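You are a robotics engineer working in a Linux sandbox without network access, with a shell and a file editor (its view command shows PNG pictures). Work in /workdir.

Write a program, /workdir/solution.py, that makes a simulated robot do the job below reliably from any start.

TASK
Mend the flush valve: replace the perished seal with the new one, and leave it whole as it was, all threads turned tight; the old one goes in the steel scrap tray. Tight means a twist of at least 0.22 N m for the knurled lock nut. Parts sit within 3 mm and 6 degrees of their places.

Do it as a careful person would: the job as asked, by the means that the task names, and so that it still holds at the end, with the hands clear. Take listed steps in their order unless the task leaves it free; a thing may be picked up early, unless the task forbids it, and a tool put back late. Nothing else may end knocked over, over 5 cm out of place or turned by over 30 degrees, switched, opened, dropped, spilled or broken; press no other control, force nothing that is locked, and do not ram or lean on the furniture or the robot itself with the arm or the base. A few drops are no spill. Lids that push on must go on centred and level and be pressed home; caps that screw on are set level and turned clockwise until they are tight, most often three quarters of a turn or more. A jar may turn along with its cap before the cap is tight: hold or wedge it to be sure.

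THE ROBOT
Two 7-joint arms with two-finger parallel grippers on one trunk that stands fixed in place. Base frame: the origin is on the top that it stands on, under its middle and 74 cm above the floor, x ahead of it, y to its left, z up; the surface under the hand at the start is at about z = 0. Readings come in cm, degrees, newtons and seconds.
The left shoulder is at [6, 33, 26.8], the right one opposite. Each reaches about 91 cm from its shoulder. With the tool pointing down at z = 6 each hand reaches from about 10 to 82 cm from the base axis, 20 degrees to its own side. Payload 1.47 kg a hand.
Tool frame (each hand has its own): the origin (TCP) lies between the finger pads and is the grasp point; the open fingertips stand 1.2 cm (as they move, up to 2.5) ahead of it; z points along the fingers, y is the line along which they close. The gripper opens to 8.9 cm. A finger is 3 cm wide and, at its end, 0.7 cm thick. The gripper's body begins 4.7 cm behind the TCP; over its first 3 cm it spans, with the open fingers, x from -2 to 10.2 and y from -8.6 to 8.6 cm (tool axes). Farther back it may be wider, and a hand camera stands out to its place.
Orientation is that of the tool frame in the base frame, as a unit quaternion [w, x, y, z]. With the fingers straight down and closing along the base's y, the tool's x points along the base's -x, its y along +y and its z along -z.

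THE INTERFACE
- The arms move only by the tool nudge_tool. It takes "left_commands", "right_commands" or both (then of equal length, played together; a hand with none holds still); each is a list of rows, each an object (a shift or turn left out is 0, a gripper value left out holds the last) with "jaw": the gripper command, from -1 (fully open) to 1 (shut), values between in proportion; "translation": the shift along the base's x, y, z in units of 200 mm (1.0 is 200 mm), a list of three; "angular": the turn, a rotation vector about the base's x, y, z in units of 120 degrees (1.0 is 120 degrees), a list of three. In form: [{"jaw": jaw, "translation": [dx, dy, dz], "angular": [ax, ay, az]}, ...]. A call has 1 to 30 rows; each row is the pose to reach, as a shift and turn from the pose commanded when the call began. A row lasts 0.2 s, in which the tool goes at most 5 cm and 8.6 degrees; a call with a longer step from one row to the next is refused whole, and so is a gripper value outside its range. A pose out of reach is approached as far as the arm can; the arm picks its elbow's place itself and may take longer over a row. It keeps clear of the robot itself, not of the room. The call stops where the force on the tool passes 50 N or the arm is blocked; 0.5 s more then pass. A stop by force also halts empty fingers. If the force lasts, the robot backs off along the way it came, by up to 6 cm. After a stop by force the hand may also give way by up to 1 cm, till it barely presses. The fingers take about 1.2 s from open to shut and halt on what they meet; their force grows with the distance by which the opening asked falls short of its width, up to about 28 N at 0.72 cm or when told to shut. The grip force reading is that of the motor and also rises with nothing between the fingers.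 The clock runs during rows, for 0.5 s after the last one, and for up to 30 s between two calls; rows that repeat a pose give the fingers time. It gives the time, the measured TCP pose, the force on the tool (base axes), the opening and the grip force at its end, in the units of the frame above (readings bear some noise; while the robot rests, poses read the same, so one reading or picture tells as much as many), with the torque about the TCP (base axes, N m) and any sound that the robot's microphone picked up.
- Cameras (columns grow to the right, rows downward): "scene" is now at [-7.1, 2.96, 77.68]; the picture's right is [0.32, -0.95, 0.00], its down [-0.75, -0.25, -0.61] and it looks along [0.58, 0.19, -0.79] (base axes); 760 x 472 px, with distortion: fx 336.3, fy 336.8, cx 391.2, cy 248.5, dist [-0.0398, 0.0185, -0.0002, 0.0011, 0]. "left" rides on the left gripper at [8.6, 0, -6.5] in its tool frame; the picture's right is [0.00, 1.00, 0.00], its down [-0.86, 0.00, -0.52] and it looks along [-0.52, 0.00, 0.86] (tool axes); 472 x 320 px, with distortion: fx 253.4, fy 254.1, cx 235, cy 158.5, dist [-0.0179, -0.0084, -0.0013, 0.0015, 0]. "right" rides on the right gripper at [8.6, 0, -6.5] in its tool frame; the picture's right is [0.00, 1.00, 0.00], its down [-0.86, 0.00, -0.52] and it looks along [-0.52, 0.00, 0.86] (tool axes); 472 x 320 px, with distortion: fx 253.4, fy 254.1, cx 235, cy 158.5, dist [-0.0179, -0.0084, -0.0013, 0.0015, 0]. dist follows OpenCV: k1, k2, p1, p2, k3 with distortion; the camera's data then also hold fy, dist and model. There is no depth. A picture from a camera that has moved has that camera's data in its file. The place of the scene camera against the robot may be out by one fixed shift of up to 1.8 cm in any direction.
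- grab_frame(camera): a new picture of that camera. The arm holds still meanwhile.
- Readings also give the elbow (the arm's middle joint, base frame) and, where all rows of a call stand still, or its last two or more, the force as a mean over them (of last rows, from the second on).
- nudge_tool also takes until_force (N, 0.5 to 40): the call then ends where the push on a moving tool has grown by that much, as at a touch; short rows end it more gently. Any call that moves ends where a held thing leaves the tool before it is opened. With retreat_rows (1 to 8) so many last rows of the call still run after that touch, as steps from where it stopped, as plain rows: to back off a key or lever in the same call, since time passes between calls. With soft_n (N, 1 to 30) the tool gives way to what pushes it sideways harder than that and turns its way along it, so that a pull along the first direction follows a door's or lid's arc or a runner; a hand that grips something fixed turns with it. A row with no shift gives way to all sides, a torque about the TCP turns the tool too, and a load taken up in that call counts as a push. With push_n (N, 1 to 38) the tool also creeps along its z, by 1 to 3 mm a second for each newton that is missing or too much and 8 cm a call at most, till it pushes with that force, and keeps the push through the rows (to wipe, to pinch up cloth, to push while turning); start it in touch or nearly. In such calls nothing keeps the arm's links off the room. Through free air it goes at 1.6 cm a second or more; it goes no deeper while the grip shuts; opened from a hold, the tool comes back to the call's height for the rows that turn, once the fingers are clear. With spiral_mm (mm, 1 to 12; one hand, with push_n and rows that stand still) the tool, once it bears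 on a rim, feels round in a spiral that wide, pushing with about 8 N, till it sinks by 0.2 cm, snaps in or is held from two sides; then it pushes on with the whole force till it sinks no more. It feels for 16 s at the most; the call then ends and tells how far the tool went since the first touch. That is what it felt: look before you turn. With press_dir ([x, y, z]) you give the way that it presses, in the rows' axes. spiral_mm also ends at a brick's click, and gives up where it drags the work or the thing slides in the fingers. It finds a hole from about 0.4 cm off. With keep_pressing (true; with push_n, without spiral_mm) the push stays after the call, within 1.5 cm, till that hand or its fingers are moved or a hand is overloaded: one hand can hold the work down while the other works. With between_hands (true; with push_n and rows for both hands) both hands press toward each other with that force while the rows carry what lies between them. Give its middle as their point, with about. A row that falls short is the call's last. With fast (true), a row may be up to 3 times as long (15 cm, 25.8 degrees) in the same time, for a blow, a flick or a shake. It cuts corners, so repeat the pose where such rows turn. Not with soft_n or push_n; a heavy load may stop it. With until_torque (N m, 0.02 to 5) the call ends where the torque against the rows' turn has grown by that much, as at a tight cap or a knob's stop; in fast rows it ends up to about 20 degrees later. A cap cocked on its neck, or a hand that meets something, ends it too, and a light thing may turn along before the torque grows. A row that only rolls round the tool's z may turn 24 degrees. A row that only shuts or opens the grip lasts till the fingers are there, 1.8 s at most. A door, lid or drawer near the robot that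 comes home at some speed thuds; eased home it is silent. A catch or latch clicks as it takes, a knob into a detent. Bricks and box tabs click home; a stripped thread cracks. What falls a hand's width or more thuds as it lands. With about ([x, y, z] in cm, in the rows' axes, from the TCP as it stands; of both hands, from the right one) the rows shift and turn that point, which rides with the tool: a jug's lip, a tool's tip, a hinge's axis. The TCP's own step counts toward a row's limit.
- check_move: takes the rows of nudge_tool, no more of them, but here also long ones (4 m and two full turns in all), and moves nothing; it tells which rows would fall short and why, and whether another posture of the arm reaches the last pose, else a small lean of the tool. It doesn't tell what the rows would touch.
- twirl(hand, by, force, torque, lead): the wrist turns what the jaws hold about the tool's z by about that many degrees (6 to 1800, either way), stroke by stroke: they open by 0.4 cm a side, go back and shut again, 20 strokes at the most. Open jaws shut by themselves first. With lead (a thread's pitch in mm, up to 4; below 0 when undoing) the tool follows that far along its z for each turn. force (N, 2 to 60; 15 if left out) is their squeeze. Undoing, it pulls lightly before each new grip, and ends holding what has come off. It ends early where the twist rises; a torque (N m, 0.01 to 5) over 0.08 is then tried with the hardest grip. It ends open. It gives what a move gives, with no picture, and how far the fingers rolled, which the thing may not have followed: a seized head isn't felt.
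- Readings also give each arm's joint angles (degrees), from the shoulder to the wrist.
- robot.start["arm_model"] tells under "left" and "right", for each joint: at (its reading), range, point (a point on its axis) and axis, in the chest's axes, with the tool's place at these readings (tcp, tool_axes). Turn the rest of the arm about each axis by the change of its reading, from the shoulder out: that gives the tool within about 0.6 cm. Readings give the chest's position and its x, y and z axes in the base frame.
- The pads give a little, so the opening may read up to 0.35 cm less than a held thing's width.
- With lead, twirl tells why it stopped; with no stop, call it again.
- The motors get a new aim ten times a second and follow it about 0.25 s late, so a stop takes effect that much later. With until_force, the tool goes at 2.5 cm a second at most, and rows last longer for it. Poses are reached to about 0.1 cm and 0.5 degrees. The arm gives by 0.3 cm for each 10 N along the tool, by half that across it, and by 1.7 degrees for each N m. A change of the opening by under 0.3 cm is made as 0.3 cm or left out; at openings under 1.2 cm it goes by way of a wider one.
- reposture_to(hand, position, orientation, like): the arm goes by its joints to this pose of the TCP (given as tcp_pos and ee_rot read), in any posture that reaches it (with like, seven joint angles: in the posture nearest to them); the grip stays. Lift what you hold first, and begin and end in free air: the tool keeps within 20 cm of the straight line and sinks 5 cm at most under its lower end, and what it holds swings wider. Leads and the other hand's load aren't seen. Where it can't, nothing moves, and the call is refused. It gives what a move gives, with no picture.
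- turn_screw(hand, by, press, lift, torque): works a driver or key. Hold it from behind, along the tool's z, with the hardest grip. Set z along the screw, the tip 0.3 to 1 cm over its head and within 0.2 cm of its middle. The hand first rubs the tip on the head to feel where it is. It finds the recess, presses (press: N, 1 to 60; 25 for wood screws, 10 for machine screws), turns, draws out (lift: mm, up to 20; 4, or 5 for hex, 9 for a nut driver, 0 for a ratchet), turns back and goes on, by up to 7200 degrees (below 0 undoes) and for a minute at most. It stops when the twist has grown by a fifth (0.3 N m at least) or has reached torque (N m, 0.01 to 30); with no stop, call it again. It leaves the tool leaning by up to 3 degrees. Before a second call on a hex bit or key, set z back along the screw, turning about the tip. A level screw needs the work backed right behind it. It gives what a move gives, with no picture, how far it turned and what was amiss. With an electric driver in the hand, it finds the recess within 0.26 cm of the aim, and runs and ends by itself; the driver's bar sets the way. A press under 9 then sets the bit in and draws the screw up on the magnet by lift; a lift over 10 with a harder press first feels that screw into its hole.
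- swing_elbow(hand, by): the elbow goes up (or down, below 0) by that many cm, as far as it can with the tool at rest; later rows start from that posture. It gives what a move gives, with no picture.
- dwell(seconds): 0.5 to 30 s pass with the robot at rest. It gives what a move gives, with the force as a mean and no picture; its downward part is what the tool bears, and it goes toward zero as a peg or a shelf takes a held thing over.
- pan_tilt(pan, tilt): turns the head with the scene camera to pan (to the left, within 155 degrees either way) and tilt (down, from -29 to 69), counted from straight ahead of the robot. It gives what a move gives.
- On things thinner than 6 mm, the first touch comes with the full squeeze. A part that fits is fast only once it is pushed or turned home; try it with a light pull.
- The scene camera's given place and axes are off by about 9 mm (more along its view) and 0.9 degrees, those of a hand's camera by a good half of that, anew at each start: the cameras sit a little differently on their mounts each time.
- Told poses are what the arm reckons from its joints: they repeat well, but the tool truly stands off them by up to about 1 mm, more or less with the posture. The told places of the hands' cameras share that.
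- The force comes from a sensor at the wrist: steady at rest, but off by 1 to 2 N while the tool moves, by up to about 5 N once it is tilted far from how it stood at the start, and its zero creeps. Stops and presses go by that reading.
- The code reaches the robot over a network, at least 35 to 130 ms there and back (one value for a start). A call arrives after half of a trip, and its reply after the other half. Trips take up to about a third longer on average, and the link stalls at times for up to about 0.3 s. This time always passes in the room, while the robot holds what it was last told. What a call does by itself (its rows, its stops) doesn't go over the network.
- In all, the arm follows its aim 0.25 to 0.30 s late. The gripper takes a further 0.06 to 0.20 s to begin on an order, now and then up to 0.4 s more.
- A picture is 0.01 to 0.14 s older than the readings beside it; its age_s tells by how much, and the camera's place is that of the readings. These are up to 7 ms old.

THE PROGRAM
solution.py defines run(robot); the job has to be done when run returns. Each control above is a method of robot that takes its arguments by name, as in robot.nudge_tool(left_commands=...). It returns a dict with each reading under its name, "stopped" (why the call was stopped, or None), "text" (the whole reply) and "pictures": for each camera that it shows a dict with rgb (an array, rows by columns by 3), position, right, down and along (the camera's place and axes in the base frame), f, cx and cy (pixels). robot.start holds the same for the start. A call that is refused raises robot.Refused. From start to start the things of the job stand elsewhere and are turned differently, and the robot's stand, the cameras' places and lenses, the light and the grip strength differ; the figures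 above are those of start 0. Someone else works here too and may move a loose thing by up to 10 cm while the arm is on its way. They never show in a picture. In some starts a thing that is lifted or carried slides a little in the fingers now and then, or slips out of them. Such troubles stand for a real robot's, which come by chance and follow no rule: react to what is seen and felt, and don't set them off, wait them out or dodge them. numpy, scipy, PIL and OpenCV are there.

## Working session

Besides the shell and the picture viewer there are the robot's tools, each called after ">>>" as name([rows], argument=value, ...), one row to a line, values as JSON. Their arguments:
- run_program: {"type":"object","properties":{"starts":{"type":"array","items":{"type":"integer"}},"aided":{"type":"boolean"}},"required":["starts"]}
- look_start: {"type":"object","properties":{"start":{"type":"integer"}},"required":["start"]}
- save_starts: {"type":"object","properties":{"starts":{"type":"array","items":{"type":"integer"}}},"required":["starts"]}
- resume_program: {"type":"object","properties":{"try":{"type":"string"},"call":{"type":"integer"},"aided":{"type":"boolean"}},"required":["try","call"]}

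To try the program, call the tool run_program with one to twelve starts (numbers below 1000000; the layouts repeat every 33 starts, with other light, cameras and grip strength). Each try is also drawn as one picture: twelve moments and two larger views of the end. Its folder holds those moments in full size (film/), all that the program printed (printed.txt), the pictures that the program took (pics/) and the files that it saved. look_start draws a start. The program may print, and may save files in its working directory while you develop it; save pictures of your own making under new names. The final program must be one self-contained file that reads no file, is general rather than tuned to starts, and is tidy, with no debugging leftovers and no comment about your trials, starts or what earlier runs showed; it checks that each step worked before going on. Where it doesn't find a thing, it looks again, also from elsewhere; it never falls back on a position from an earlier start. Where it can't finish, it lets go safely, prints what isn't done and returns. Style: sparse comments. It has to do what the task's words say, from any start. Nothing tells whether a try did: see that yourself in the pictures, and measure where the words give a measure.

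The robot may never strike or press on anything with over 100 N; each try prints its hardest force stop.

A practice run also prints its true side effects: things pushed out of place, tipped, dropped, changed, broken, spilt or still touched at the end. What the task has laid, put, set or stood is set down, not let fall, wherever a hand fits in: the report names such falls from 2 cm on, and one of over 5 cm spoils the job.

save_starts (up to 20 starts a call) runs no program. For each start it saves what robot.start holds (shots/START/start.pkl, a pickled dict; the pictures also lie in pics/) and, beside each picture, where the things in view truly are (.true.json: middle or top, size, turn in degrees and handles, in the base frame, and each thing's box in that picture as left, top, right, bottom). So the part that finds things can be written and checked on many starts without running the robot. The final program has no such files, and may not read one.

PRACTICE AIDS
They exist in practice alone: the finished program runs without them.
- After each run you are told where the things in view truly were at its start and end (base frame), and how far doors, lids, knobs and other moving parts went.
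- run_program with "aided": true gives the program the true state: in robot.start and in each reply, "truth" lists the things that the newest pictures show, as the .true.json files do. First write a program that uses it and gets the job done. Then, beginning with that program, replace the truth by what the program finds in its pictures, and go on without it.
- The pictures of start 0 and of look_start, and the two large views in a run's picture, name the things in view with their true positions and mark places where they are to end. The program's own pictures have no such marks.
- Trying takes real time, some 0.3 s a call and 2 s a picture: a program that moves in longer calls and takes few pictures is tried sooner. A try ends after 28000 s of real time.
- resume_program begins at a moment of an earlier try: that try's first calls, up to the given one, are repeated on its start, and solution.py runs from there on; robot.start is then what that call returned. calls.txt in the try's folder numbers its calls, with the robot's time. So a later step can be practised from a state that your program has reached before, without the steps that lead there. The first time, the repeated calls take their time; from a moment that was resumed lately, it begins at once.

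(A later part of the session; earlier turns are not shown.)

```bash
cd /workdir; sed -n 1,340p src/h_*.py
```

```text
LEAD = 0.15 / 360
ROLL_SPREAD = 4.7
TIGHT, TWIST_AIM = 0.22, 0.34
SLANTS = (30.0, 40.0, 50.0, 65.0, 78.0, 90.0, 102.0, 115.0, 128.0, 140.0, 150.0)
PROBES = np.array([(0, 0), (1, 0), (-1, 0), (0, 1), (0, -1), (2, 0), (-2, 0), (1.3, 1.3), (-1.3, 1.3), (-1.3, -1.3),
                   (1.3, -1.3), (3, 0), (-3, 0)]) * 0.12


class Job(Seeker):
    def __init__(self, robot):
        super().__init__(robot)
        self.nut = Part("lock nut", NUT, 3.3, 1.45, (90.0,))
        self.housing = Part("housing", HOUSING, 5.77, 9.75, (90.0, 76.0, 64.0))
        self.tube = Part("overflow tube", TUBE, 2.39, 7.25, (90.0, 76.0, 64.0))
        self.old = Part("perished seal", OLD_SEAL, 4.68, 0.71, (50.0,))
        # The float may slide along a tube that has fallen over.
        self.tube.guises += [[(2.2, -4.5, -4.0, None), (1.2, -4.0, z, "pale"), (2.15, z, z + 3.6, "blue"),
                              (1.2, z + 3.6, 4.5, "pale")] for z in np.arange(-3.3, 0.3, 0.7)]
        self.nut_on_rim = Part("lock nut", [(1.67, 0.0, 3.3, None)], 3.3, 1.8, (50.0,))
        self.stack = [self.old, self.tube, self.housing, self.nut]
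        self.reserved = None
        self.rest, self.unwound, self.off_centre = np.zeros(3), 0.0, 0.0

    def enlist(self, part, seated):
        (self.stack if seated else self.things).append(part)
        self.restack()

    def unlist(self, part):
        self.stack = [p for p in self.stack if p is not part]
        self.things = [t for t in self.things if t is not part]
        self.restack()

    def restack(self):
        shown = self.stack[self.stack.index(self.housing):] if self.housing in self.stack else self.stack
        self.valve.shape = BASE + [c for part in shown for c in part.seated]

    def underfoot(self, thing):
        """The thing itself, and the low ones that it stands on or against."""
        return [thing] + [t for t in (self.board, self.tray) if norm(t.place - thing.place) < t.radius + 1]

    def looks(self, thing):
        """Groups of (height, behind, aside, pitch) to look down at a thing from; a load mustn't hide it."""
        if self.load in (self.housing, self.tube):
            return [[(ROD_TOP + 2.2 + self.load.hold, 0.0, aside, 90.0) for aside in (-10.0, 10.0)]]
        z = thing.top + 5.5
        return [[(z, 0.0, 0.0, 90.0)], [(z + 2, 3.0, 0.0, 72.0)], [(z + 10, 0.0, 0.0, 90.0)]]

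    def part_ways(self, part, thing, bottom, azimuths=AROUND, alone=False):
        """Ways to look down at a thing, tilt the hand, go down to the part's place and lift it clear."""
        skip, ways = self.underfoot(thing), []
        for group in self.looks(thing):
            for look, *stance in group:
                keys = [(at(thing.place, look), *stance)]
                keys += [(at(thing.place, z), part.behind, 0.0, part.pitch)
                         for z in (look, bottom + part.hold, ROD_TOP + 1.8 + part.hold)]
                ways += self.ways(keys, azimuths, part.spread, skip, alone)
            if ways:
                break
        return sorted(ways, key=lambda way: way.cost)

    def tray_ways(self, alone=False):
        keys = [(at(self.tray.place, 17.0), 7.0, 0.0, 60.0)]
        keys += [(at(self.tray.place, z), self.old.behind, 0.0, self.old.pitch) for z in (9.0, 1.4 + self.old.hold)]
        ways = self.ways(keys, AROUND, self.old.spread, [self.tray], alone)
        for way in ways:
            way.cost += 5 * abs(np.cos(np.radians(way.azimuth - self.tray_yaw)))
        return sorted(ways, key=lambda way: way.cost)

    def rolling_ways(self, alone=False):
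        """Ways down to the nut, those first that leave the hand most room to roll there."""
        keys = [(at(self.valve.place, z), 0.0, 0.0, 90.0) for z in (ROD_TOP + 5.5, self.nut.seat + self.nut.hold)]
        ways = self.ways(keys, AROUND[::2], ROLL_SPREAD, [self.valve], alone)
        if not ways:
            return []
        postures = np.array([way.postures[-1] for way in ways])
        rooms = sum(self.roll_room(postures, sign, ROLL_SPREAD, [self.valve], alone) for sign in (-1, 1))
        for way, room in zip(ways, rooms):
            way.cost = 0.3 * way.cost + 8000 / (room + 1)
        return sorted((way for way, room in zip(ways, rooms) if room >= 40), key=lambda way: way.cost)

    def high_ways(self):
        azimuths = [way.azimuth for way in self.rolling_ways()[:4]]
        return self.ways([(at(self.valve.place, 29.0), 0.0, 0.0, 90.0)], azimuths, self.opening())

    def choose_grasp(self, part, thing, alone=False):
        """Settles on the pitch that suits the part where it is and at the valve; gives the ways to it."""
        options, bottom = [], part.seat if thing is self.valve else part.bottom
        flush = part.thin and thing is part and abs(bottom - PEG_SEAT) > 0.01
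        for pitch in part.pitches:
            part.grasp(pitch, flush)
            ways = self.part_ways(part, thing, bottom, alone=alone)
            onward = ways if thing is self.valve or len(part.pitches) < 2 else self.part_ways(part, self.valve, part.seat)
            cost = (ways[0].cost + onward[0].cost) / 2 + 0.6 * (90 - pitch) if ways and onward else np.inf
            options.append((cost, pitch, ways))
        cost, pitch, ways = min(options, key=lambda option: option[0])
        part.grasp(pitch, flush)
        return ways if cost < np.inf else []

    def outlook(self, alone):
        """This hand's best ways to the old seal, the new one, the tray, the housing and the nut."""
        ways = [self.choose_grasp(self.old, self.valve, alone), self.choose_grasp(self.spare, self.spare, alone),
                self.tray_ways(alone), self.choose_grasp(self.housing, self.valve, alone)]
        rolling = all(ways) and self.rolling_ways(alone)
        return [w[0] for w in ways] + rolling[:8] if rolling else None

    def choose_arm(self):
        self.board.place = self.spare.place
        self.things = [self.valve, self.spare, self.board, self.tray]
        plans = []
        for self.hand in HANDS:
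            ways = self.outlook(True)
            if ways:
                plans.append((sum(way.cost for way in ways[:5]), self.hand, ways))
        for _, worker, ways in sorted(plans, key=lambda plan: plan[0]):
            arm = self.arms[worker]
            self.reserved = arm.spheres(np.vstack([way.postures for way in ways[:4]]), 6.0).reshape(-1, 4)
            between = [np.linspace(ways[0].postures[0], way.postures[0], 6) for way in ways[1:3]]
            swept = arm.spheres(np.vstack([way.postures[::3] for way in ways] + between), 6.0)[:, 5:].reshape(-1, 4)
            self.hand = HANDS[1 - HANDS.index(worker)]
            self.park(swept)
            self.hand = worker
            if self.outlook(False):
                return
        raise Failed("neither arm has a clear way to the valve, the new seal and the tray")

    def park(self, swept):
        postures = np.vstack([self.posture(), self.high_postures(90.0, AROUND[::4])])
        gap, overhang = self.clearance(postures, self.opening())
        spheres = self.arms[self.hand].spheres(postures, self.opening())[:, 9:]
        distance = np.array([sphere_gap(s, swept) for s in spheres])
        cost = np.abs(postures - postures[0]).max(1) / 40 - np.minimum(distance, 30) + 0.3 * np.maximum(overhang, 0)
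        for i in np.argsort(cost):
            if i == 0 or (gap[i] > 2 and overhang[i] <= max(overhang[0], 16) and self.travel(postures[i])):
                return

    def stand_over(self, thing, plan):
        """Takes the first pose of a planned way and follows the thing till it is seen under the hand."""
        for attempt in range(6):
            aim, way = thing.place, self.enter(plan())
            if way is None:
                raise Setback(f"no clear way to the {thing.name}")
            trusted, thing.just_found = thing.just_found, False
            if self.locate(thing) or trusted:
                if norm(thing.place - aim) < 1.5:
                    return way.azimuth
            elif isinstance(thing, Part):
                raise Setback(f"the {thing.name} isn't where it was left")
            else:
                self.search(thing)
            self.chart()
        raise Setback(f"the {thing.name} doesn't stay in one place")

    def stand_over_part(self, part, thing, bottom):
        def plan():
            first = part.azimuth or 0.0
            ways = self.part_ways(part, thing, bottom, first + AROUND)
            keep_turn = part.azimuth is not None and part in (self.housing, self.tube)
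            return sorted(ways, key=lambda way: way.cost + 40 * (keep_turn and way.azimuth != first))

        return self.stand_over(thing, plan)

    def lower(self, z, step=1.0):
        """Goes down to height z; tells whether it met something on the way."""
        last = np.inf
        for attempt in range(6):
            stopped = self.go_to_height(z, step=step, until_force=3.0)
            self.check_load()
            if not stopped:
                return False
            if self.aim[2] < z + 0.75 or self.aim[2] > last - 0.15:
                break
            last = self.aim[2]
        return True

    def touch_down(self, part, level):
        """Lowers the held part onto a surface; gives how far above the expected height it met something."""
        z = level + max(part.hold, finger_depth(part.width, part.pitch))
        self.go_to_height(z + 3.2)
        self.check_load()
        self.rest = self.read("force")
        touched = self.lower(z - 0.5, 0.4) or self.lower(z - 1.5, 0.4)
        return self.position()[2] - z if touched else np.inf

    def bear(self, push=0.0):
        """The shift after which the hand pushes straight down with this force."""
        return self.give(self.read("force") - self.rest - push * UP)

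    def roll(self, angle, rate=24.0, start=0.0, lead=0.0, before=(), **options):
        count = max(1, int(np.ceil(abs(angle) / rate)))
        rows = [(start + lead * turned * UP, turned * UP, None) for turned in np.linspace(0, angle, count + 1)[1:]]
        return self.rows(list(before) + rows, **options)

    def stroke(self, angle, rate, push, **options):
        """Turns the nut along its thread under a push that keeps the loose valve from turning with it."""
        azimuth, down, sign = azimuth_of(self.axes()), self.bear(push), np.sign(angle)
        stopped = self.roll(angle, rate, down, LEAD, [(down / 2, 0, None), (down, 0, None)], **options)
        self.unwound += sign * ((sign * (azimuth_of(self.axes()) - azimuth) + 5) % 360 - 5)
        return stopped

    def long_stroke(self, angle, rate, **options):
        """The sideways force after the first bit of the turn shows how far off centre the pads hold the nut."""
        first, forward = np.sign(angle) * min(abs(angle), 72.0), heading(azimuth_of(self.axes()))
        if self.stroke(first, rate, 10.0, **options):
            return True
        sweep, yielded = forward - turn(first * UP) @ forward, self.give(at(self.read("force") - self.rest, 0))
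        self.off_centre += np.clip(0.6 * yielded @ sweep / max(sweep @ sweep, 1.0), -0.08, 0.08)
        self.off_centre = np.clip(self.off_centre, -0.25, 0.25)
        return abs(angle - first) > 5 and self.stroke(angle - first, rate, 10.0, **options)

    def free_roll(self, sign):
        return self.roll_room(self.posture()[None], sign, ROLL_SPREAD, [self.valve])[0]

    def measure_valve(self):
        """Views from all round the valve show how the hand's camera sits, and then where the valve stands."""
        mount = self.mounts[self.hand]
        for attempt in range(4):
            mount[:] = 0
            self.stand_over(self.valve, self.high_ways)
            self.stand_over(self.valve, self.rolling_ways)
            views, places = [], []
            for leg in range(3):
                self.roll(self.free_roll(1) if leg == 0 else -self.free_roll(-1) / (3 - leg))
                views.append(self.look())
                self.room.carve(views[-1], self.valve)
                if self.locate(self.valve, views[-1]):
                    places.append(self.valve.place)
            if len(places) == 3 and np.ptp(places, axis=0).max() < 3.0:
                self.valve.place, sharpness = calibrate(views, self.valve.shape, np.mean(places, 0))
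                if sharpness > 0.82 - 0.04 * attempt and np.abs(mount).max() < 2.5:
                    return self.chart()
        raise Failed("the valve can't be measured")

    def follow_valve(self):
        """Measures the valve again; a small change is mostly the picture's own error."""
        known = self.valve.place
        found = self.locate(self.valve)
        if norm(self.valve.place - known) < 0.2:
            self.valve.place = 0.65 * known + 0.35 * self.valve.place
        return found

    def nut_height(self):
        return self.nut.seat + self.nut.hold + np.clip(LEAD * self.unwound, 0, 0.93)

    def shut_on(self, part):
        self.grip(0)
        return -(0.5 if part.flush else 0.3) < self.opening() - part.width < 0.3

    def regrip(self, sign):
        """Opens, rolls back as far as there is room, and shuts on the nut again."""
        ease = self.bear()
        self.roll(-sign * self.free_roll(-sign), start=ease, before=[(ease, 0, None), (ease, 0, ROLL_SPREAD)])
        if self.free_roll(sign) >= 40 and self.follow_valve() and norm(self.valve.place - self.aim[:2]) < 0.9:
            azimuth = azimuth_of(self.axes())
            self.move(at(self.valve.place, self.nut_height()) + self.off_centre * heading(azimuth), hand_axes(azimuth))
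            self.rest = self.read("force")
            if self.shut_on(self.nut):
                return
        self.grip(self.nut.spread)
        self.go_to_height(ROD_TOP + 5.5)
        self.reach_nut(sign)

    def on_thread(self):
        """Pulls the nut a little: while it is on the thread, the valve's weight hangs on it."""
        self.rows([(self.bear(), 0, None)])
        z = self.aim[2]
        for pull in (0.15, 0.3, 0.5, 1.0):
            self.go_to_height(z + pull)
            if self.push() - self.rest[2] < -1.5:
                self.go_to_height(z, step=0.3)
                return True
        return False

    def reach_nut(self, sign):
        for attempt in range(4):
            known = self.valve.place
            self.stand_over(self.valve, self.rolling_ways)
            if norm(self.valve.place - known) < 0.2:
                self.valve.place = known
            self.move(at(self.valve.place, ROD_TOP + 3.5), width=ROLL_SPREAD + 0.5)
            if not self.lower(self.nut_height()):
                self.roll(-sign * self.free_roll(-sign), before=[(0, 0, ROLL_SPREAD)])
                self.rest = self.read("force")
                if self.shut_on(self.nut):
                    return
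            self.grip(self.nut.spread + 1)
            self.go_to_height(ROD_TOP + 5.5)
        raise Setback("the lock nut can't be gripped")

    def unscrew(self):
        self.reach_nut(1)
        for count in range(70):
            if self.unwound < 45:
                self.stroke(min(self.free_roll(1), 50.0), 6.0, 18.0)
            self.long_stroke(self.free_roll(1), 24.0)
            if self.unwound > 360 * 4 and not self.on_thread():
                return self.lift(self.nut)
            if self.unwound > 360 * 14:
                break
            self.regrip(1)
        raise Failed("the lock nut doesn't come off")

    def lift(self, part, height=None):
        self.unlist(part)
        self.load = part
        self.go_to_height(height or ROD_TOP + 1.8 + part.hold, step=2.5)
        self.check_load()

    def close_in(self, part, z):
        """Goes down round the part and shuts; flush fingers first feel for the surface under it."""
        self.rest = self.read("force")
        touched = self.lower(z + 1.0)
        if not touched:
            touched = self.lower(z - 0.8 * part.flush, 0.25 if part.flush else 1.0)
        if self.position()[2] > z + 0.8:
            return False
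        if touched:
            advance = (tip_ahead(part.width) - tip_ahead(self.opening())) * -self.axes()[2, 2]
            self.rows([((self.bear()[2] + advance) * UP, 0, None)])
        if self.shut_on(part):
            return True
        self.grip(part.spread)
        return False

    def take(self, part):
        if part is self.nut and part in self.stack:
            return self.unscrew()
        for attempt in range(2):
            thing, bottom = (self.valve, part.seat) if part in self.stack else (part, part.bottom)
            self.choose_grasp(part, thing)
            part.azimuth = azimuth = self.stand_over_part(part, thing, bottom)
            if part is self.spare and bottom == PEG_SEAT:
                self.board.place = part.place
            look = self.position()[2]
            place = thing.place - part.behind * heading(azimuth)[:2]
            self.move(at(place, look - 1.5), hand_axes(azimuth, part.pitch), part.spread)
            if abs(self.opening() - part.spread) > 0.4:
                self.grip(part.spread)
            self.move(at(place, look - 2.0))
```

```bash
cd /workdir; sed -n 341,660p src/h_*.py
```

```text
            if self.close_in(part, bottom + part.hold):
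                return self.lift(part)
            self.go_to_height(look)
        raise Setback(f"the {part.name} can't be gripped")

    def slanted_grasps(self, part, pose, floor):
        """Yields (cost, way, TCP, held): held is a copy of the part with the grasp set for standing it up, or a
        stand-in for the part as it lies. The fingers stay above the part's own height floor."""
        tilt, upright = norm(pose[3:]), lean_axes(pose)
        toward = np.degrees(np.arctan2(pose[4], pose[3])) - 90
        sides = [(toward, -tilt), (toward + 180, tilt)] if tilt > 8 else [(a, 0.0) for a in AROUND[::2]]
        banks = (0.0, -20.0, 20.0) if tilt > 50 else (0.0,)
        skip = self.underfoot(part) + [self.valve] * bool(norm(pose[:2] - self.valve.place) < 2.5)
        spread, body = part.spread + 0.6, hand_spheres(part.width)[:-4]
        for (azimuth, change), pitch, bank in itertools.product(sides, SLANTS, banks):
            held, forward, spin = copy.copy(part), heading(azimuth), turn(bank * upright[:, 2])
            held.grasp(pitch + change, part.thin)
            hold = max(held.hold, floor + finger_depth(part.width, held.pitch)) if floor else held.hold
            point = pose[:3] + spin @ upright @ ((hold - part.length / 2) * UP - held.behind * forward)
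            lowest = finger_depth(part.width, pitch) + spread / 2 * np.sin(np.radians(abs(bank))) - 0.02 * abs(bank)
            point[2] = max(point[2], lowest + 0.15 * (not part.thin))
            keys = [(at(point, z), 0.0, 0.0, pitch) for z in (point[2] + 16.0, point[2])]
            for way in self.ways(keys, [azimuth], spread, skip, spin=spin)[:1]:
                cost, offset = way.cost + 0.12 * abs(pitch - 90) + 0.5 * abs(bank), (point - pose[:3]) @ spin
                held.hold, held.behind = offset @ upright[:, 2] + part.length / 2, -offset @ upright @ forward
                held.onward = 190.0 - held.pitch if part is self.nut_on_rim else None
                if held.pitch < 190 and hold + (body[:, :3] @ hand_axes(0.0, held.pitch)[2] - body[:, 3]).min() > 0:
                    yield cost + 0.12 * abs(held.pitch - 90), way, point, held
                if abs(tilt - 90) < 15 and part is not self.nut_on_rim:
                    size = np.hypot(part.radius, part.length / 2)
                    lying = Part(part.name, [(size, 0.0, 2 * part.radius, None)], part.width, part.radius, (pitch,))
                    lying.hold, lying.behind = part.radius + offset[2], -offset @ forward
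                    lying.onward = 140.0 if change < 0 else 60.0
                    yield cost + 100, way, point, lying

    def pick_up(self, part, poses, floor=0.0):
        """Takes a part that lies, leans or stands in a tight place, so that it can be stood on a free spot."""
        options = sorted((o for pose in poses for o in self.slanted_grasps(part, pose, floor)), key=lambda o: o[0])
        for cost, way, point, held in [o for o in options if o[0] < 100][:10] + [o for o in options if o[0] >= 100][:6]:
            self.load = held
            spots = self.set_down_ways(held, 1)
            self.load = None
            if not (spots and self.travel(way.postures[0])):
                continue
            self.grip(part.spread + 0.6)
            self.go_to_height(point[2] + 2 * part.radius + 4)
            if not self.close_in(held, point[2]):
                raise Setback(f"the {part.name} can't be gripped")
            if held.seated is part.seated:
                vars(part).update(vars(held), azimuth=part.azimuth_at_valve)
                return self.lift(part, point[2] + 16.0)
            self.lift(held, point[2] + 16.0)
            self.set_aside(held)
            self.unlist(held)
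            part.place = held.place
            raise Setback(f"the {part.name} had to be laid where there is more room")
        raise Setback(f"the {part.name} lies where the hand can't take it")

    def recover(self, part):
        """Finds a part that has gone astray and makes it ready to be taken; tells whether it needs taking."""
        if part in self.stack:
            part.place = self.valve.place
        self.unlist(part)
        if self.opening() < part.spread - 0.3:
            self.grip(part.spread)
        self.go_to_height(max(self.aim[2], 30.0))
        self.grip(8.9)
        pose, guise = self.hunt(part)
        if pose is None:
            # What shows nowhere on the table has most likely slid back down the rod.
            self.enlist(part, True)
            return True
        if part is self.old and self.in_tray(pose):
            return False
        poses = [pose]
        if part.length < 2 and pose[3:].any():
            # Both faces of a flat part look alike.
            poses.append(end_for_end(pose))
            poses = [p for p in poses if lean_axes(p)[:, 2] @ (UP + 0.8 * part.facing) > -0.3]
            pose = poses[0]
        part.place, part.azimuth = pose[:2], None
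        tilt, bottom = norm(pose[3:]), pose[2] - part.length / 2
        on_rod = norm(pose[:2] - self.valve.place) < 1.2 and tilt < 15
        levels = [0.0, PEG_SEAT] if part is self.spare else [0.0]
        part.shape = standing(part.seated, next((z for z in levels if abs(bottom - z) < 0.35), bottom))
        if on_rod and (abs(bottom - part.seat) < 0.8 or part is self.nut):
            self.enlist(part, True)
        elif tilt < 8 and not on_rod and self.choose_grasp(part, part):
            part.just_found = True
            self.enlist(part, False)
        else:
            self.pick_up(part, poses, body_of(guise)[2] + part.length / 2 + 0.3 if part is self.tube else 0.0)
        return True

    def stand_on_rim(self, nut):
        """Gives the held nut the first half of a turn over, and notes which way its lower face then looks."""
        self.set_aside(nut)
        self.unlist(nut)
        wheel = self.nut_on_rim
        wheel.place = nut.place
        self.pick_up(wheel, [poses_at(nut.place, nut.length / 2, 90 * heading(a)[:2]) for a in AROUND[::2]])
        self.set_aside(wheel)
        self.unlist(wheel)
        nut.place, nut.facing = wheel.place, heading(wheel.azimuth) * np.sign(90 - wheel.pitch)

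    def let_go(self, height):
        """Eases the push off, opens and rises to the height."""
        part, self.load = self.load, None
        ease = np.clip(self.bear(0.5)[2], 0, 0.6) * UP
        self.rows([(ease, 0, None), (ease, 0, part.width + 1.3)] + [(ease, 0, None)] * 3)
        if self.opening() < part.width + 0.6:
            self.grip(part.width + 1.6)
        self.go_to_height(height)

    def free_spots(self, part):
        room = self.room
        good = room.bare > part.radius + 3.0
        places, cost = room.cells[good], 1.5 * np.maximum(10 - room.bare[good], 0)
        cost += np.maximum(norm(places - self.valve.place), 17)
        for thing in self.things:
            spare = norm(places - thing.place) - thing.radius - part.radius
            cost += np.where(spare < 4.5, 1e3, 2 * np.maximum(9 - spare, 0))
        tried = []
        for place in places[np.argsort(cost)][:(cost < 1e3).sum()]:
            spot = Thing("free spot", standing(part.seated), place)
            if all(norm(place - p) > 4 for p in tried) and spot.gap(self.reserved).min() > 3.5:
                tried.append(place)
                yield spot

    def can_take_from(self, part, spot):
        twin, load, self.load = copy.copy(part), self.load, None
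        twin.place, twin.shape = spot.place, spot.shape
        ways = self.choose_grasp(twin, twin)
        self.load = load
        return bool(ways)

    def set_down_ways(self, part, wanted):
        options = []
        for count, spot in zip(range(80), self.free_spots(part)):
            lowest = max(part.hold, finger_depth(part.width, part.pitch))
            keys = [(at(spot.place, z), part.behind, 0.0, part.pitch) for z in (ROD_TOP + 1.8 + part.hold, lowest)]
            if part.onward:
                keys.append((at(spot.place, lowest + 0.3), part.behind, 0.0, part.onward))
            ways = self.ways(keys, AROUND[::2], part.spread)
            if ways and (part.onward or part.pitch in part.pitches or self.can_take_from(part, spot)):
                options.append((ways[0].cost + 0.4 * count, ways[0]))
            if len(options) >= wanted:
                break
        return [option[1] for option in sorted(options, key=lambda option: option[0])]

    def set_aside(self, part):
        for count, way in enumerate(self.set_down_ways(part, 8)):
            if not self.travel(way.postures[0]):
                continue
            carry = self.aim
            if self.touch_down(part, 0.0) < (1.2 if count == 0 else 3.0):
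                part.place = (self.position() + part.behind * heading(way.azimuth))[:2]
                part.shape = standing(part.seated)
                part.azimuth_at_valve, part.azimuth = part.azimuth, way.azimuth
                self.enlist(part, False)
                return self.let_go(part.top + 5.5)
            self.move(carry)
        raise Failed(f"no free spot for the {part.name}")

    def discard(self, part):
        for attempt in range(4):
            azimuth = self.stand_over(self.tray, self.tray_ways)
            above = at(self.tray.place, 8.0) - part.behind * heading(azimuth)
            self.move(above, hand_axes(azimuth, part.pitch))
            if self.touch_down(part, TRAY_FLOOR) < 0.9:
                return self.let_go(14.0)
            self.move(at(above, 12.0))
        raise Setback("the perished seal can't be laid in the tray")

    def thread_on(self, part, azimuth, bottom, slack):
        """Lowers the held part over the rod, feeling round where it catches: "rests", "caught" or "sinks"."""
        axes, forward = hand_axes(azimuth, part.pitch), heading(azimuth)
        centre = at(self.valve.place, 0) - part.behind * forward
        height, goal = ROD_TOP + 1.8 + part.hold, bottom + part.hold
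        self.move(at(centre, height + 0.5), axes)
        self.rest = self.read("force")
        outcome = "caught"
        for along, across in PROBES:
            self.move(at(centre + along * forward + across * np.cross(UP, forward), height), axes)
            stages = ((ROD_TOP - 0.8 + part.hold, 0.3), (goal + 3.6, 1.0), (goal - 0.6, 0.35))
            if not any(self.lower(z, step) for z, step in stages if goal - 0.6 <= z < self.aim[2]):
                outcome = "sinks"
                break
            if self.position()[2] < goal + slack:
                return "rests"
            height = self.position()[2] + 0.4
        self.go_to_height(ROD_TOP + 2.5 + part.hold)
        return outcome

    def refit(self, part):
        part.azimuth = part.azimuth_at_valve
        for attempt in range(2):
            known = self.valve.place
            azimuth = self.stand_over_part(part, self.valve, part.seat)
            if attempt == 0 and norm(self.valve.place - known) < 0.3:
                self.valve.place = known
            if self.thread_on(part, azimuth, part.seat, 1.4) == "rests":
                self.let_go(ROD_TOP + 5.5)
                self.enlist(part, True)
                self.move(at(self.valve.place, ROD_TOP + 5.5), hand_axes(azimuth))
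                if not self.locate(self.valve):
                    raise Setback(f"the {part.name} isn't seen in its place")
                return
        raise Setback(f"the {part.name} doesn't go over the rod")

    def tighten(self):
        """Twists in small steps under a firm push; gives the best twist."""
        zero, best, height = self.read("moment")[2], 0.0, self.position()[2]
        down, room = self.bear(18.0), self.free_roll(-1)
        self.rows([(down / 2, 0, None), (down, 0, None)])
        for step in range(int(min(room, 56) / 4)):
            self.roll(-4.0, 2.0, 0.6 * self.bear(18.0))
            best = max(best, self.read("moment")[2] - zero)
            if best >= TWIST_AIM or (step > 4 and best < 0.08) or self.position()[2] < height - 0.7:
                break
        return best

    def screw_on(self, part):
        known = self.valve.place
        azimuth = self.stand_over(self.valve, self.rolling_ways)
        if norm(self.valve.place - known) < 0.3:
            self.valve.place = known
        outcome = self.thread_on(part, azimuth, part.seat + 0.9, 0.45)
        if outcome == "sinks":
            self.stand_on_rim(part)
            raise Setback("the thread doesn't take the lock nut this way up")
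        if outcome == "caught":
            raise Setback("the lock nut doesn't go onto the rod")
        self.load = None
        self.enlist(part, True)
        self.unwound, best = 0.93 / LEAD, 0.0
        for count in range(70):
            angle = self.free_roll(-1)
            rate = 24.0 if self.unwound - angle > 400 else 12.0
            stopped = self.long_stroke(-angle, rate, until_torque=0.16)
            if stopped:
                self.regrip(-1)
                best = max(best, self.tighten())
            if best >= TWIST_AIM or self.unwound < -360 * 4:
                break
            self.regrip(-1)
        ease = self.bear()
        self.rows([(ease, 0, None), (ease, 0, part.spread)])
        self.go_to_height(ROD_TOP + 5.5)
        self.unwound = max(self.unwound, 0.0)
        if best < TIGHT:
            raise Setback("the lock nut isn't tight")
        if self.unwound > 360 * 2.5:
            raise Setback("the lock nut binds before it is down")

    def shift(self, part, put):
        """Takes a part and puts it where it belongs; after a setback it is found, stood up and taken afresh."""
        problem = None
        for attempt in range(7):
            try:
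                if problem and not self.load and not self.recover(part):
                    return None
                if self.load and put != self.set_aside:
                    self.set_aside(part)
                if not self.load:
                    self.take(part)
                return put(part)
            except Setback as setback:
                problem = setback
                print("Trying again:", problem)
        raise problem

    def prepare(self):
        self.survey()
        self.choose_arm()
        self.face(self.valve.place)
        self.measure_valve()

    def withdraw(self):
        """Sets down what the hand holds, opens it and takes it up out of the way."""
        try:
            if self.load:
                self.set_aside(self.load)
        except Failed:
            if self.load:
                self.lower(self.load.hold - 1.0)
        self.load = None
        if self.read("grip_force") > 5:
            self.rows([(0, 0, min(self.opening() + 2.0, 8.9))])
        self.go_to_height(max(self.aim[2], 30.0))

    def mend(self):
        """Gives the steps that are left undone."""
        steps = [(f"take off the {part.name}", part, self.set_aside) for part in (self.nut, self.housing, self.tube)]
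        steps += [("lay the perished seal in the scrap tray", self.old, self.discard)]
        steps += [(f"put on the {part.name}", part, self.refit) for part in (self.spare, self.tube, self.housing)]
        steps += [("screw the lock nut on tight", self.nut, self.screw_on)]
        try:
            self.prepare()
            while steps:
                self.shift(*steps[0][1:])
                steps.pop(0)
        except (Failed, self.robot.Refused) as problem:
            print("Stopped:", problem)
        with contextlib.suppress(Failed, self.robot.Refused):
            self.withdraw()
        return [step[0] for step in steps]


def run(robot):
    undone = Job(robot).mend()
    print("Not done: " + "; ".join(undone) if undone else "The seal is replaced and the lock nut is tight.")
```

```bash
cd /workdir; ls runs/030_start112; cat dev/log.py; cat dev/brief.sh dev/show.sh; grep -n "^\*" runs/030_start112/log.txt | grep -v "stroke\|regrip\|on_thread" | head -80
```

```text
calls.txt
film
film.png
log.txt
pics
printed.txt
replay.pkl
solution.py


import pickle, sys, time, traceback, os
REPLAY = None
DROP = None
UPTO = None


class Logger:
    SHORT = {'flush valve base': 'base', 'new seal': 'new', 'overflow tube': 'tube', 'valve housing': 'hous',
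             'knurled lock nut': 'nut', 'perished seal': 'old', 'scrap': 'tray', 'seal board': 'board'}

    def __init__(s, robot):
        s.r, s.Refused, s.start = robot, robot.Refused, robot.start
        s.record, s.old, s.truth, s.job = [], [], {}, None
        s.file = open('log.txt', 'w')
        if REPLAY:
            s.start, old = pickle.load(open(REPLAY[0], 'rb'))
            s.old = old[:REPLAY[1]]
        s.state = dict(s.start)
        s.cpu = time.process_time()
        s.note(s.start)

    def say(s, *a):
        print(*a, file=s.file, flush=True)

    def note(s, rep):
        t = rep.get('truth') or []
        if isinstance(t, dict): t = t.get('things', [])
        out = []
        for x in t:
            n = s.SHORT.get(x['name'])
            if n:
                v = (x.get('centre') or x.get('top'), x.get('yaw'), x.get('tilt'))
                if s.truth.get(n) != v: out.append(f'{n}{v[0]}/{v[1]}' + (f'/tilt{v[2]}' if v[2] else ''))
                s.truth[n] = v
        if out: s.say('      TRUE', *out)

    def inject(s, name, kw, names):
        "practice only: let go of the load in mid-carry"
        j = s.job
        if not DROP or not j or not j.load or name not in ('nudge_tool', 'reposture_to'): return None
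        if not hasattr(j, 'drops'):
            j.drops, j.rng = [], np.random.default_rng(int(abs(sum(s.start['right_joint angles']) + s.start['pictures']['scene']['cx']) * 100) + DROP.get('seed', 0))
        part, h = j.load, j.hand
        chance = DROP.get(part.name.split()[0], 0) * (1.0 if name == 'reposture_to' else 0.3)
        if j.drops.count(part.name) >= DROP.get('each', 1) or len(j.drops) >= DROP.get('most', 3) or j.rng.uniform() > chance: return None
        u = j.rng.uniform(0.1, 0.9)
        if name == 'reposture_to':
            q = j.posture() + u * (np.array(kw['like']) - j.posture())
            p, r = j.arms[h].pose(q)
            try: s.r.reposture_to(hand=h, position=p.tolist(), orientation=to_quat(r), like=q.tolist())
            except s.Refused: return None
        else:
            rows = kw[h + '_commands']
            if 'until_force' in kw or len(rows) < 2 or norm(np.array(rows[-1]['translation'])) < 0.15: return None
            s.r.nudge_tool(**{h + '_commands': rows[:max(1, int(u * len(rows)))]})
        j.drops.append(part.name)
        s.r.nudge_tool(**{h + '_commands': [{'jaw': 1 - 2 * (part.width + 1.0) / 8.9}] * 4})
        rep = s.r.nudge_tool(**{h + '_commands': [{'jaw': 1.0}]})
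        rep['stopped'] = 'the held thing left the tool'
        s.say('    ! INJECTED DROP', part.name)
        print('! drop', part.name, 'at', len(s.record) + 1, names[0], np.round(rep[h + '_tcp_pos']))
        return rep

    def __getattr__(s, name):
        def call(**kw):
            cpu = time.process_time() - s.cpu
            names = [f.name for f in traceback.extract_stack()[:-1]]
            names = [n for n in names[names.index('mend') + 1 if 'mend' in names else 0:] if n not in ('call', 'rows', 'shift')]
            n = len(s.record)
            try:
                if n < len(s.old):
                    assert s.old[n][0] == name, (n, name, s.old[n][0])
                    rep = s.old[n][2]
                    if isinstance(rep, str): raise s.Refused(rep)
                else:
                    rep = s.inject(name, kw, names) or getattr(s.r, name)(**kw)
            except s.Refused as e:
                s.record.append((name, kw, str(e)))
                s.say(n + 1, '.'.join(names), 'REFUSED', str(e)[:300])
                s.cpu = time.process_time()
                raise
            s.record.append((name, kw, rep))
            s.state.update(rep)
            h = kw.get('hand') or ('left' if 'left_commands' in kw else 'right' if 'right_commands' in kw else kw.get('camera'))
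            line = f"{n + 1} t={s.state['time']:.1f}" + (f' cpu={cpu:.1f}' if cpu > 0.3 else '') + ' ' + '.'.join(names)
            if name in ('nudge_tool', 'reposture_to'):
                g = lambda k, f: '[' + ' '.join(f % v for v in s.state[h + '_' + k]) + ']'
                line += f" {h[0].upper()} p{g('tcp_pos', '%.2f')} az{azimuth_of(from_quat(s.state[h + '_ee_rot'])):.0f} F{g('force', '%.1f')} Mz{s.state[h + '_moment'][2]:.3f} w{s.state[h + '_opening']:.2f}"
                if name == 'reposture_to': line += f" q{g('joint angles', '%.0f')}"
            elif h: line += ' ' + h
            extra = [l for l in rep['text'].split('\n') if l.strip() and not l.startswith(('left', 'right', 'chest', 'head', 'time', 'hardest', 'stops so'))]
            if name != 'grab_frame' and extra: line += ' >> ' + ' | '.join(extra)[:200]
            s.say(line)
            s.note(rep)
            s.cpu = time.process_time()
            return rep
        return call


def traced(name, show):
    inner = getattr(Job, name)

    def outer(self, *a, **k):
        r = inner(self, *a, **k)
        self.robot.say('    *', name, show(self, r, *a))
        return r
    outer.__code__ = outer.__code__.replace(co_name='call')
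    setattr(Job, name, outer)


R2 = lambda v: None if v is None else np.round(v, 2).tolist()
traced('locate', lambda j, r, t, *a: (t.name, r, R2(t.place)))
traced('spot', lambda j, r, *a: [(t.name[:5], round(float(b), 2), R2(t.place)) for t, b in j.score.items()])
traced('measure_valve', lambda j, r, *a: (R2(j.valve.place), R2(j.mounts[j.hand])))
traced('choose_arm', lambda j, r, *a: j.hand)
traced('sightings', lambda j, r, *a: [(round(float(b), 2), np.round(p, 1).tolist()) for b, p in r[:3]])
traced('fit_part', lambda j, r, *a: (round(float(r[0]), 2), R2(r[1]), r[2] and R2(body_of(r[2])[1])))
traced('touch_down', lambda j, r, p, *a: (R2(r), 'pitch', R2(p.pitch), 'hold', R2(p.hold)))
traced('long_stroke', lambda j, r, *a: R2(j.off_centre))
real_init = Job.__init__


def logged_init(self, robot):
    real_init(self, robot)
    if isinstance(robot, Logger): robot.job = self


Job.__init__ = logged_init
real_run, real_calibrate = run, calibrate


def run(robot):
    log = Logger(robot)

    def calibrate(views, shape, place):
        r = real_calibrate(views, shape, place)
        log.say('    * calibrate', R2(place), '->', R2(r[0]), round(r[1], 3), R2(views[0].mount))
        return r
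    globals()['calibrate'] = calibrate
    if UPTO:
        inner = getattr(Job, UPTO)

        def stop(self, *a):
            inner(self, *a)
            raise SystemExit
        setattr(Job, UPTO, stop)
    t0 = time.time()
    try:
        real_run(log)
    except SystemExit:
        print('stopped after', UPTO)
    except Exception:
        print(traceback.format_exc()[-1500:])
        log.say(traceback.format_exc())
    finally:
        print('calls', len(log.record), 'sim', log.state['time'], 'real', round(time.time() - t0))
        pickle.dump((log.start, log.record), open('replay.pkl', 'wb'))
#!/bin/bash
# brief.sh RUN PATTERN N : the N lines after the first match
W=${W:-135} dev/show.sh runs/$1 | sed -e 's/ t=[0-9.]*//; s/ cpu=[0-9.]*//; s/ Mz[-0-9.]*//; s/go_to_height.move/z/; s/close_views.enter.travel/cv/; s/recover\.//; s/stopped in row.*/STOP/' | awk -v n=$3 "/$2/{f=1} f{print; if(++k>=n) exit}"
#!/bin/bash
# compact view of a log
grep -v '\* spot' $1/log.txt | grep -v '\.look ' | sed -e 's/stand_over_part.stand_over.enter.//; s/stand_over.enter.//; s/\* locate/loc/; s/      TRUE/  T/; s/ q\[.*\]//; s/>> stopped: //' | cut -c1-${W:-150} | sed -n "${2:-1},${3:-9999}p"
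```

```bash
cd /workdir; cat /tmp/cen.py; for s in 20 25 103 18; do echo == $s; grep "long_stroke" runs/030_start$s/log.txt | cut -c1-220 | head -30; done
```

```text
import re,sys,glob,numpy as np
np.set_printoptions(precision=2,suppress=True,linewidth=200,sign=' ')
for d in sorted(sum([glob.glob(f'/workdir/runs/{r}_start*') for r in sys.argv[1:]],[])):
    L=open(d+'/log.txt').read().split('\n')
    base=None; est=None; out={'unscrew':[],'screw_on':[]}; yaw={}; F={'unscrew':[],'screw_on':[]}
    for l in L:
        m=re.search(r'base\[([-\d.]+), ([-\d.]+), [-\d.]+\]/([-\d.]+)',l)
        if m: base=np.array([float(m[1]),float(m[2])]); y=float(m[3])
        m=re.search(r"locate \('valve', .*?, \[([-\d.]+), ([-\d.]+)\]",l)
        if m: est=np.array([float(m[1]),float(m[2])])
        m=re.search(r'(unscrew|screw_on)\.regrip\.move [LR] p\[([-\d.]+) ([-\d.]+) [-\d.]+\] az([-\d]+)',l)
        if m:
            p=np.array([float(m[2]),float(m[3])]); a=np.radians(float(m[4])); R=np.array([[np.cos(a),np.sin(a)],[-np.sin(a),np.cos(a)]])
            out[m[1]].append(np.r_[R@(est-base),R@(p-est),R@(p-base)]); yaw.setdefault(m[1],[]).append((y,base))
        m=re.search(r'(unscrew|screw_on)\.stroke\.roll [LR] .* F\[([-\d.]+) ([-\d.]+) ',l)
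        if m: F[m[1]].append(np.hypot(float(m[2]),float(m[3])))
    for k,v in out.items():
        if v:
            v=np.array(v); print(d[-11:],k[:5],len(v),'cam',v[:,:2].mean(0),'land',v[:,2:4].mean(0),'tot',v[:,4:].mean(0),'F %.1f'%np.mean(F[k]),'yaw',round((yaw[k][-1][0]-yaw[k][0][0]+180)%360-180),'walk %.1f'%np.linalg.norm(yaw[k][-1][1]-yaw[k][0][1]))
== 20
35 t=60.1 take.unscrew.long_stroke.stroke.roll R p[23.84 -28.84 17.12] az152 F[2.3 1.3 9.0] Mz-0.040 w3.31
36 t=62.2 take.unscrew.long_stroke.stroke.roll R p[23.86 -28.81 17.16] az-100 F[-2.6 3.7 13.7] Mz-0.030 w3.31
    * long_stroke 0.05
41 t=69.6 take.unscrew.long_stroke.stroke.roll R p[23.74 -28.76 17.23] az152 F[-1.0 -0.5 9.5] Mz-0.050 w3.31
42 t=71.8 take.unscrew.long_stroke.stroke.roll R p[23.79 -28.82 17.29] az-110 F[-1.6 -3.0 13.4] Mz-0.050 w3.29
    * long_stroke 0.03
47 t=79.1 take.unscrew.long_stroke.stroke.roll R p[23.80 -28.76 17.30] az151 F[-0.9 -0.3 9.5] Mz-0.050 w3.36
48 t=81.1 take.unscrew.long_stroke.stroke.roll R p[23.81 -28.80 17.34] az-111 F[0.5 -1.7 10.9] Mz-0.050 w3.36
    * long_stroke 0.01
53 t=88.4 take.unscrew.long_stroke.stroke.roll R p[23.83 -28.77 17.34] az151 F[0.3 0.7 7.0] Mz-0.050 w3.31
54 t=90.4 take.unscrew.long_stroke.stroke.roll R p[23.82 -28.77 17.38] az-111 F[-2.5 -0.1 12.1] Mz-0.050 w3.31
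    * long_stroke 0.01
59 t=97.9 take.unscrew.long_stroke.stroke.roll R p[23.81 -28.75 17.42] az151 F[-0.2 -0.2 7.8] Mz-0.050 w3.29
60 t=99.9 take.unscrew.long_stroke.stroke.roll R p[23.80 -28.76 17.46] az-111 F[-1.2 -0.5 9.7] Mz-0.050 w3.29
    * long_stroke 0.01
65 t=107.2 take.unscrew.long_stroke.stroke.roll R p[23.79 -28.73 17.55] az151 F[0.1 -0.8 9.1] Mz-0.050 w3.36
66 t=109.3 take.unscrew.long_stroke.stroke.roll R p[23.77 -28.78 17.56] az-112 F[-0.6 -0.6 10.0] Mz-0.050 w3.36
    * long_stroke 0.01
71 t=116.4 take.unscrew.long_stroke.stroke.roll R p[23.81 -28.73 17.64] az150 F[-1.4 -0.8 11.2] Mz-0.050 w3.31
72 t=118.4 take.unscrew.long_stroke.stroke.roll R p[23.81 -28.81 17.69] az-112 F[-0.8 0.5 9.8] Mz-0.050 w3.31
    * long_stroke -0.01
77 t=125.7 take.unscrew.long_stroke.stroke.roll R p[23.84 -28.76 17.70] az150 F[-0.3 -0.5 11.3] Mz-0.050 w3.29
78 t=128.0 take.unscrew.long_stroke.stroke.roll R p[23.82 -28.75 17.75] az-112 F[-0.1 0.7 9.4] Mz-0.050 w3.29
    * long_stroke -0.02
83 t=135.0 take.unscrew.long_stroke.stroke.roll R p[23.78 -28.75 17.68] az150 F[-1.6 0.2 8.9] Mz-0.050 w3.36
84 t=137.1 take.unscrew.long_stroke.stroke.roll R p[23.75 -28.77 17.73] az-112 F[-1.6 1.7 8.8] Mz-0.040 w3.36
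    * long_stroke -0.05
93 t=147.9 take.unscrew.long_stroke.stroke.roll R p[23.73 -28.84 17.81] az149 F[-3.5 1.3 10.7] Mz-0.040 w3.31
94 t=150.1 take.unscrew.long_stroke.stroke.roll R p[23.72 -28.90 17.84] az-112 F[-1.2 0.2 11.3] Mz-0.050 w3.31
    * long_stroke -0.1
== 25
38 t=61.0 take.unscrew.long_stroke.stroke.roll R p[23.79 -30.81 17.11] az132 F[-3.0 -0.1 11.9] Mz-0.040 w3.36
39 t=63.0 take.unscrew.long_stroke.stroke.roll R p[23.69 -30.82 17.17] az-130 F[2.5 1.2 9.5] Mz-0.040 w3.36
    * long_stroke -0.05
44 t=70.8 take.unscrew.long_stroke.stroke.roll R p[23.73 -30.90 17.19] az132 F[2.3 1.1 8.5] Mz-0.040 w3.28
45 t=72.8 take.unscrew.long_stroke.stroke.roll R p[23.73 -30.86 17.23] az-130 F[0.2 3.2 10.0] Mz-0.020 w3.28
    * long_stroke -0.01
50 t=80.5 take.unscrew.long_stroke.stroke.roll R p[23.70 -30.82 17.27] az131 F[-0.8 0.5 8.8] Mz-0.020 w3.33
51 t=82.5 take.unscrew.long_stroke.stroke.roll R p[23.70 -30.83 17.29] az-131 F[-0.3 3.7 12.3] Mz-0.030 w3.33
    * long_stroke -0.01
56 t=89.6 take.unscrew.long_stroke.stroke.roll R p[23.64 -30.86 17.33] az131 F[0.6 2.2 8.6] Mz-0.040 w3.36
57 t=91.7 take.unscrew.long_stroke.stroke.roll R p[23.65 -30.81 17.35] az-131 F[-0.5 -1.2 11.9] Mz-0.050 w3.36
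    * long_stroke -0.0
62 t=99.0 take.unscrew.long_stroke.stroke.roll R p[23.67 -30.84 17.37] az131 F[-1.0 0.5 9.2] Mz-0.040 w3.28
63 t=101.3 take.unscrew.long_stroke.stroke.roll R p[23.65 -30.77 17.40] az-131 F[2.0 0.4 8.5] Mz-0.040 w3.28
    * long_stroke -0.01
68 t=108.4 take.unscrew.long_stroke.stroke.roll R p[23.64 -30.85 17.44] az131 F[-0.6 0.5 8.7] Mz-0.040 w3.33
69 t=110.5 take.unscrew.long_stroke.stroke.roll R p[23.63 -30.85 17.49] az-131 F[0.3 2.0 8.9] Mz-0.040 w3.33
    * long_stroke -0.02
74 t=118.0 take.unscrew.long_stroke.stroke.roll R p[23.64 -30.87 17.57] az130 F[1.7 -1.2 10.0] Mz-0.030 w3.36
75 t=120.1 take.unscrew.long_stroke.stroke.roll R p[23.63 -30.85 17.61] az-132 F[0.4 2.5 9.5] Mz-0.050 w3.36
    * long_stroke 0.01
80 t=127.2 take.unscrew.long_stroke.stroke.roll R p[23.59 -30.88 17.65] az130 F[-0.4 0.7 8.9] Mz-0.040 w3.28
81 t=129.3 take.unscrew.long_stroke.stroke.roll R p[23.58 -30.90 17.68] az-132 F[1.5 -1.3 9.0] Mz-0.020 w3.28
    * long_stroke 0.0
86 t=136.7 take.unscrew.long_stroke.stroke.roll R p[23.60 -30.88 17.73] az130 F[-1.0 0.7 9.1] Mz-0.040 w3.33
87 t=138.7 take.unscrew.long_stroke.stroke.roll R p[23.58 -30.90 17.73] az-132 F[2.2 0.8 10.6] Mz-0.030 w3.33
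    * long_stroke -0.01
95 t=148.8 take.unscrew.long_stroke.stroke.roll R p[23.59 -30.97 17.82] az130 F[1.7 -0.4 9.4] Mz-0.030 w3.36
96 t=150.9 take.unscrew.long_stroke.stroke.roll R p[23.60 -30.92 17.86] az-132 F[-0.1 3.4 11.3] Mz-0.040 w3.36
    * long_stroke 0.01
== 103
37 t=63.6 take.unscrew.long_stroke.stroke.roll R p[8.07 -17.07 17.12] az-128 F[0.2 -3.4 11.7] Mz-0.030 w3.36
38 t=65.6 take.unscrew.long_stroke.stroke.roll R p[8.17 -17.09 17.17] az-30 F[2.3 0.4 10.7] Mz-0.040 w3.36
    * long_stroke -0.05
43 t=73.3 take.unscrew.long_stroke.stroke.roll R p[8.17 -17.00 17.26] az-128 F[0.4 2.1 8.0] Mz-0.040 w3.29
44 t=75.2 take.unscrew.long_stroke.stroke.roll R p[8.15 -16.99 17.30] az-40 F[-4.1 -1.2 11.2] Mz-0.040 w3.29
    * long_stroke -0.03
49 t=82.9 take.unscrew.long_stroke.stroke.roll R p[8.13 -17.06 17.33] az-129 F[0.8 -2.5 9.1] Mz-0.040 w3.36
50 t=84.8 take.unscrew.long_stroke.stroke.roll R p[8.16 -17.07 17.36] az-41 F[-2.4 -0.2 9.0] Mz-0.030 w3.36
    * long_stroke -0.08
55 t=92.3 take.unscrew.long_stroke.stroke.roll R p[8.21 -17.07 17.35] az-129 F[-2.2 -0.1 6.5] Mz-0.040 w3.31
56 t=94.2 take.unscrew.long_stroke.stroke.roll R p[8.13 -17.07 17.39] az-41 F[-1.1 1.2 10.1] Mz-0.040 w3.31
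    * long_stroke -0.07
61 t=101.8 take.unscrew.long_stroke.stroke.roll R p[8.20 -17.08 17.51] az-129 F[-2.8 -1.8 8.5] Mz-0.030 w3.29
62 t=103.8 take.unscrew.long_stroke.stroke.roll R p[8.22 -17.13 17.51] az-41 F[0.3 -2.1 11.7] Mz-0.050 w3.29
    * long_stroke -0.1
67 t=111.3 take.unscrew.long_stroke.stroke.roll R p[8.27 -17.06 17.50] az-129 F[-2.6 -1.0 8.6] Mz-0.030 w3.36
68 t=113.4 take.unscrew.long_stroke.stroke.roll R p[8.23 -17.06 17.53] az-41 F[-3.5 0.6 11.1] Mz-0.040 w3.36
    * long_stroke -0.11
73 t=121.2 take.unscrew.long_stroke.stroke.roll R p[8.31 -17.05 17.56] az-130 F[-2.4 -0.7 8.7] Mz-0.050 w3.31
74 t=123.0 take.unscrew.long_stroke.stroke.roll R p[8.19 -17.08 17.62] az-42 F[-3.9 0.1 10.8] Mz-0.040 w3.31
    * long_stroke -0.12
79 t=130.7 take.unscrew.long_stroke.stroke.roll R p[8.35 -17.07 17.68] az-130 F[-1.0 2.0 8.1] Mz-0.040 w3.29
80 t=132.6 take.unscrew.long_stroke.stroke.roll R p[8.29 -17.06 17.75] az-42 F[-4.6 -0.8 12.5] Mz-0.040 w3.29
    * long_stroke -0.09
85 t=140.3 take.unscrew.long_stroke.stroke.roll R p[8.35 -17.07 17.72] az-130 F[-1.2 0.0 8.9] Mz-0.040 w3.36
86 t=142.2 take.unscrew.long_stroke.stroke.roll R p[8.26 -17.10 17.78] az-42 F[-3.8 0.1 10.9] Mz-0.040 w3.36
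    * long_stroke -0.09
94 t=152.4 take.unscrew.long_stroke.stroke.roll R p[8.34 -17.17 17.77] az-131 F[-1.0 1.2 7.2] Mz-0.030 w3.31
95 t=154.3 take.unscrew.long_stroke.stroke.roll R p[8.34 -17.17 17.81] az-43 F[-1.9 0.9 10.2] Mz-0.040 w3.31
    * long_stroke -0.07
== 18
37 t=56.2 take.unscrew.long_stroke.stroke.roll R p[7.27 -18.40 17.14] az-68 F[1.4 -2.5 9.8] Mz-0.050 w3.32
38 t=58.0 take.unscrew.long_stroke.stroke.roll R p[7.31 -18.45 17.15] az20 F[-0.9 2.3 9.1] Mz-0.030 w3.32
    * long_stroke -0.03
43 t=64.9 take.unscrew.long_stroke.stroke.roll R p[7.29 -18.45 17.22] az-68 F[0.2 0.3 8.3] Mz-0.040 w3.23
44 t=66.8 take.unscrew.long_stroke.stroke.roll R p[7.31 -18.44 17.23] az20 F[-0.2 1.6 11.8] Mz-0.040 w3.23
    * long_stroke -0.03
49 t=73.9 take.unscrew.long_stroke.stroke.roll R p[7.29 -18.46 17.26] az-69 F[-0.7 -0.3 8.7] Mz-0.050 w3.37
50 t=75.9 take.unscrew.long_stroke.stroke.roll R p[7.33 -18.46 17.28] az19 F[-1.0 0.5 10.4] Mz-0.040 w3.37
    * long_stroke -0.02
55 t=82.8 take.unscrew.long_stroke.stroke.roll R p[7.29 -18.49 17.36] az-69 F[2.7 -1.2 9.5] Mz-0.040 w3.32
56 t=84.8 take.unscrew.long_stroke.stroke.roll R p[7.34 -18.44 17.40] az19 F[0.2 2.8 8.1] Mz-0.030 w3.32
    * long_stroke -0.05
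61 t=91.9 take.unscrew.long_stroke.stroke.roll R p[7.29 -18.45 17.43] az-70 F[-1.1 -0.1 9.4] Mz-0.040 w3.28
62 t=93.8 take.unscrew.long_stroke.stroke.roll R p[7.29 -18.48 17.48] az19 F[-0.4 1.8 12.1] Mz-0.060 w3.28
    * long_stroke -0.04
67 t=100.8 take.unscrew.long_stroke.stroke.roll R p[7.25 -18.45 17.44] az-60 F[1.7 -2.0 10.1] Mz-0.050 w3.28
68 t=102.5 take.unscrew.long_stroke.stroke.roll R p[7.32 -18.51 17.50] az19 F[-0.5 2.1 10.1] Mz-0.050 w3.28
    * long_stroke -0.06
73 t=109.5 take.unscrew.long_stroke.stroke.roll R p[7.30 -18.48 17.51] az-59 F[-1.2 -0.3 7.4] Mz-0.040 w3.28
74 t=111.3 take.unscrew.long_stroke.stroke.roll R p[7.29 -18.46 17.54] az18 F[0.8 1.7 12.1] Mz-0.040 w3.28
    * long_stroke -0.04
79 t=118.2 take.unscrew.long_stroke.stroke.roll R p[7.27 -18.49 17.56] az-60 F[-1.3 0.4 9.5] Mz-0.050 w3.28
80 t=120.0 take.unscrew.long_stroke.stroke.roll R p[7.30 -18.51 17.61] az18 F[0.6 1.2 9.5] Mz-0.030 w3.28
    * long_stroke -0.01
85 t=127.8 take.unscrew.long_stroke.stroke.roll R p[7.23 -18.53 17.59] az-60 F[-2.0 0.8 5.0] Mz-0.030 w3.28
86 t=129.6 take.unscrew.long_stroke.stroke.roll R p[7.24 -18.52 17.61] az18 F[-1.8 -0.1 10.8] Mz-0.050 w3.28
    * long_stroke 0.02
96 t=141.3 take.unscrew.long_stroke.stroke.roll R p[7.19 -18.58 17.75] az-60 F[-1.1 0.0 9.8] Mz-0.040 w3.28
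97 t=143.1 take.unscrew.long_stroke.stroke.roll R p[7.22 -18.57 17.78] az17 F[-0.6 1.5 9.7] Mz-0.050 w3.28
    * long_stroke 0.04
```

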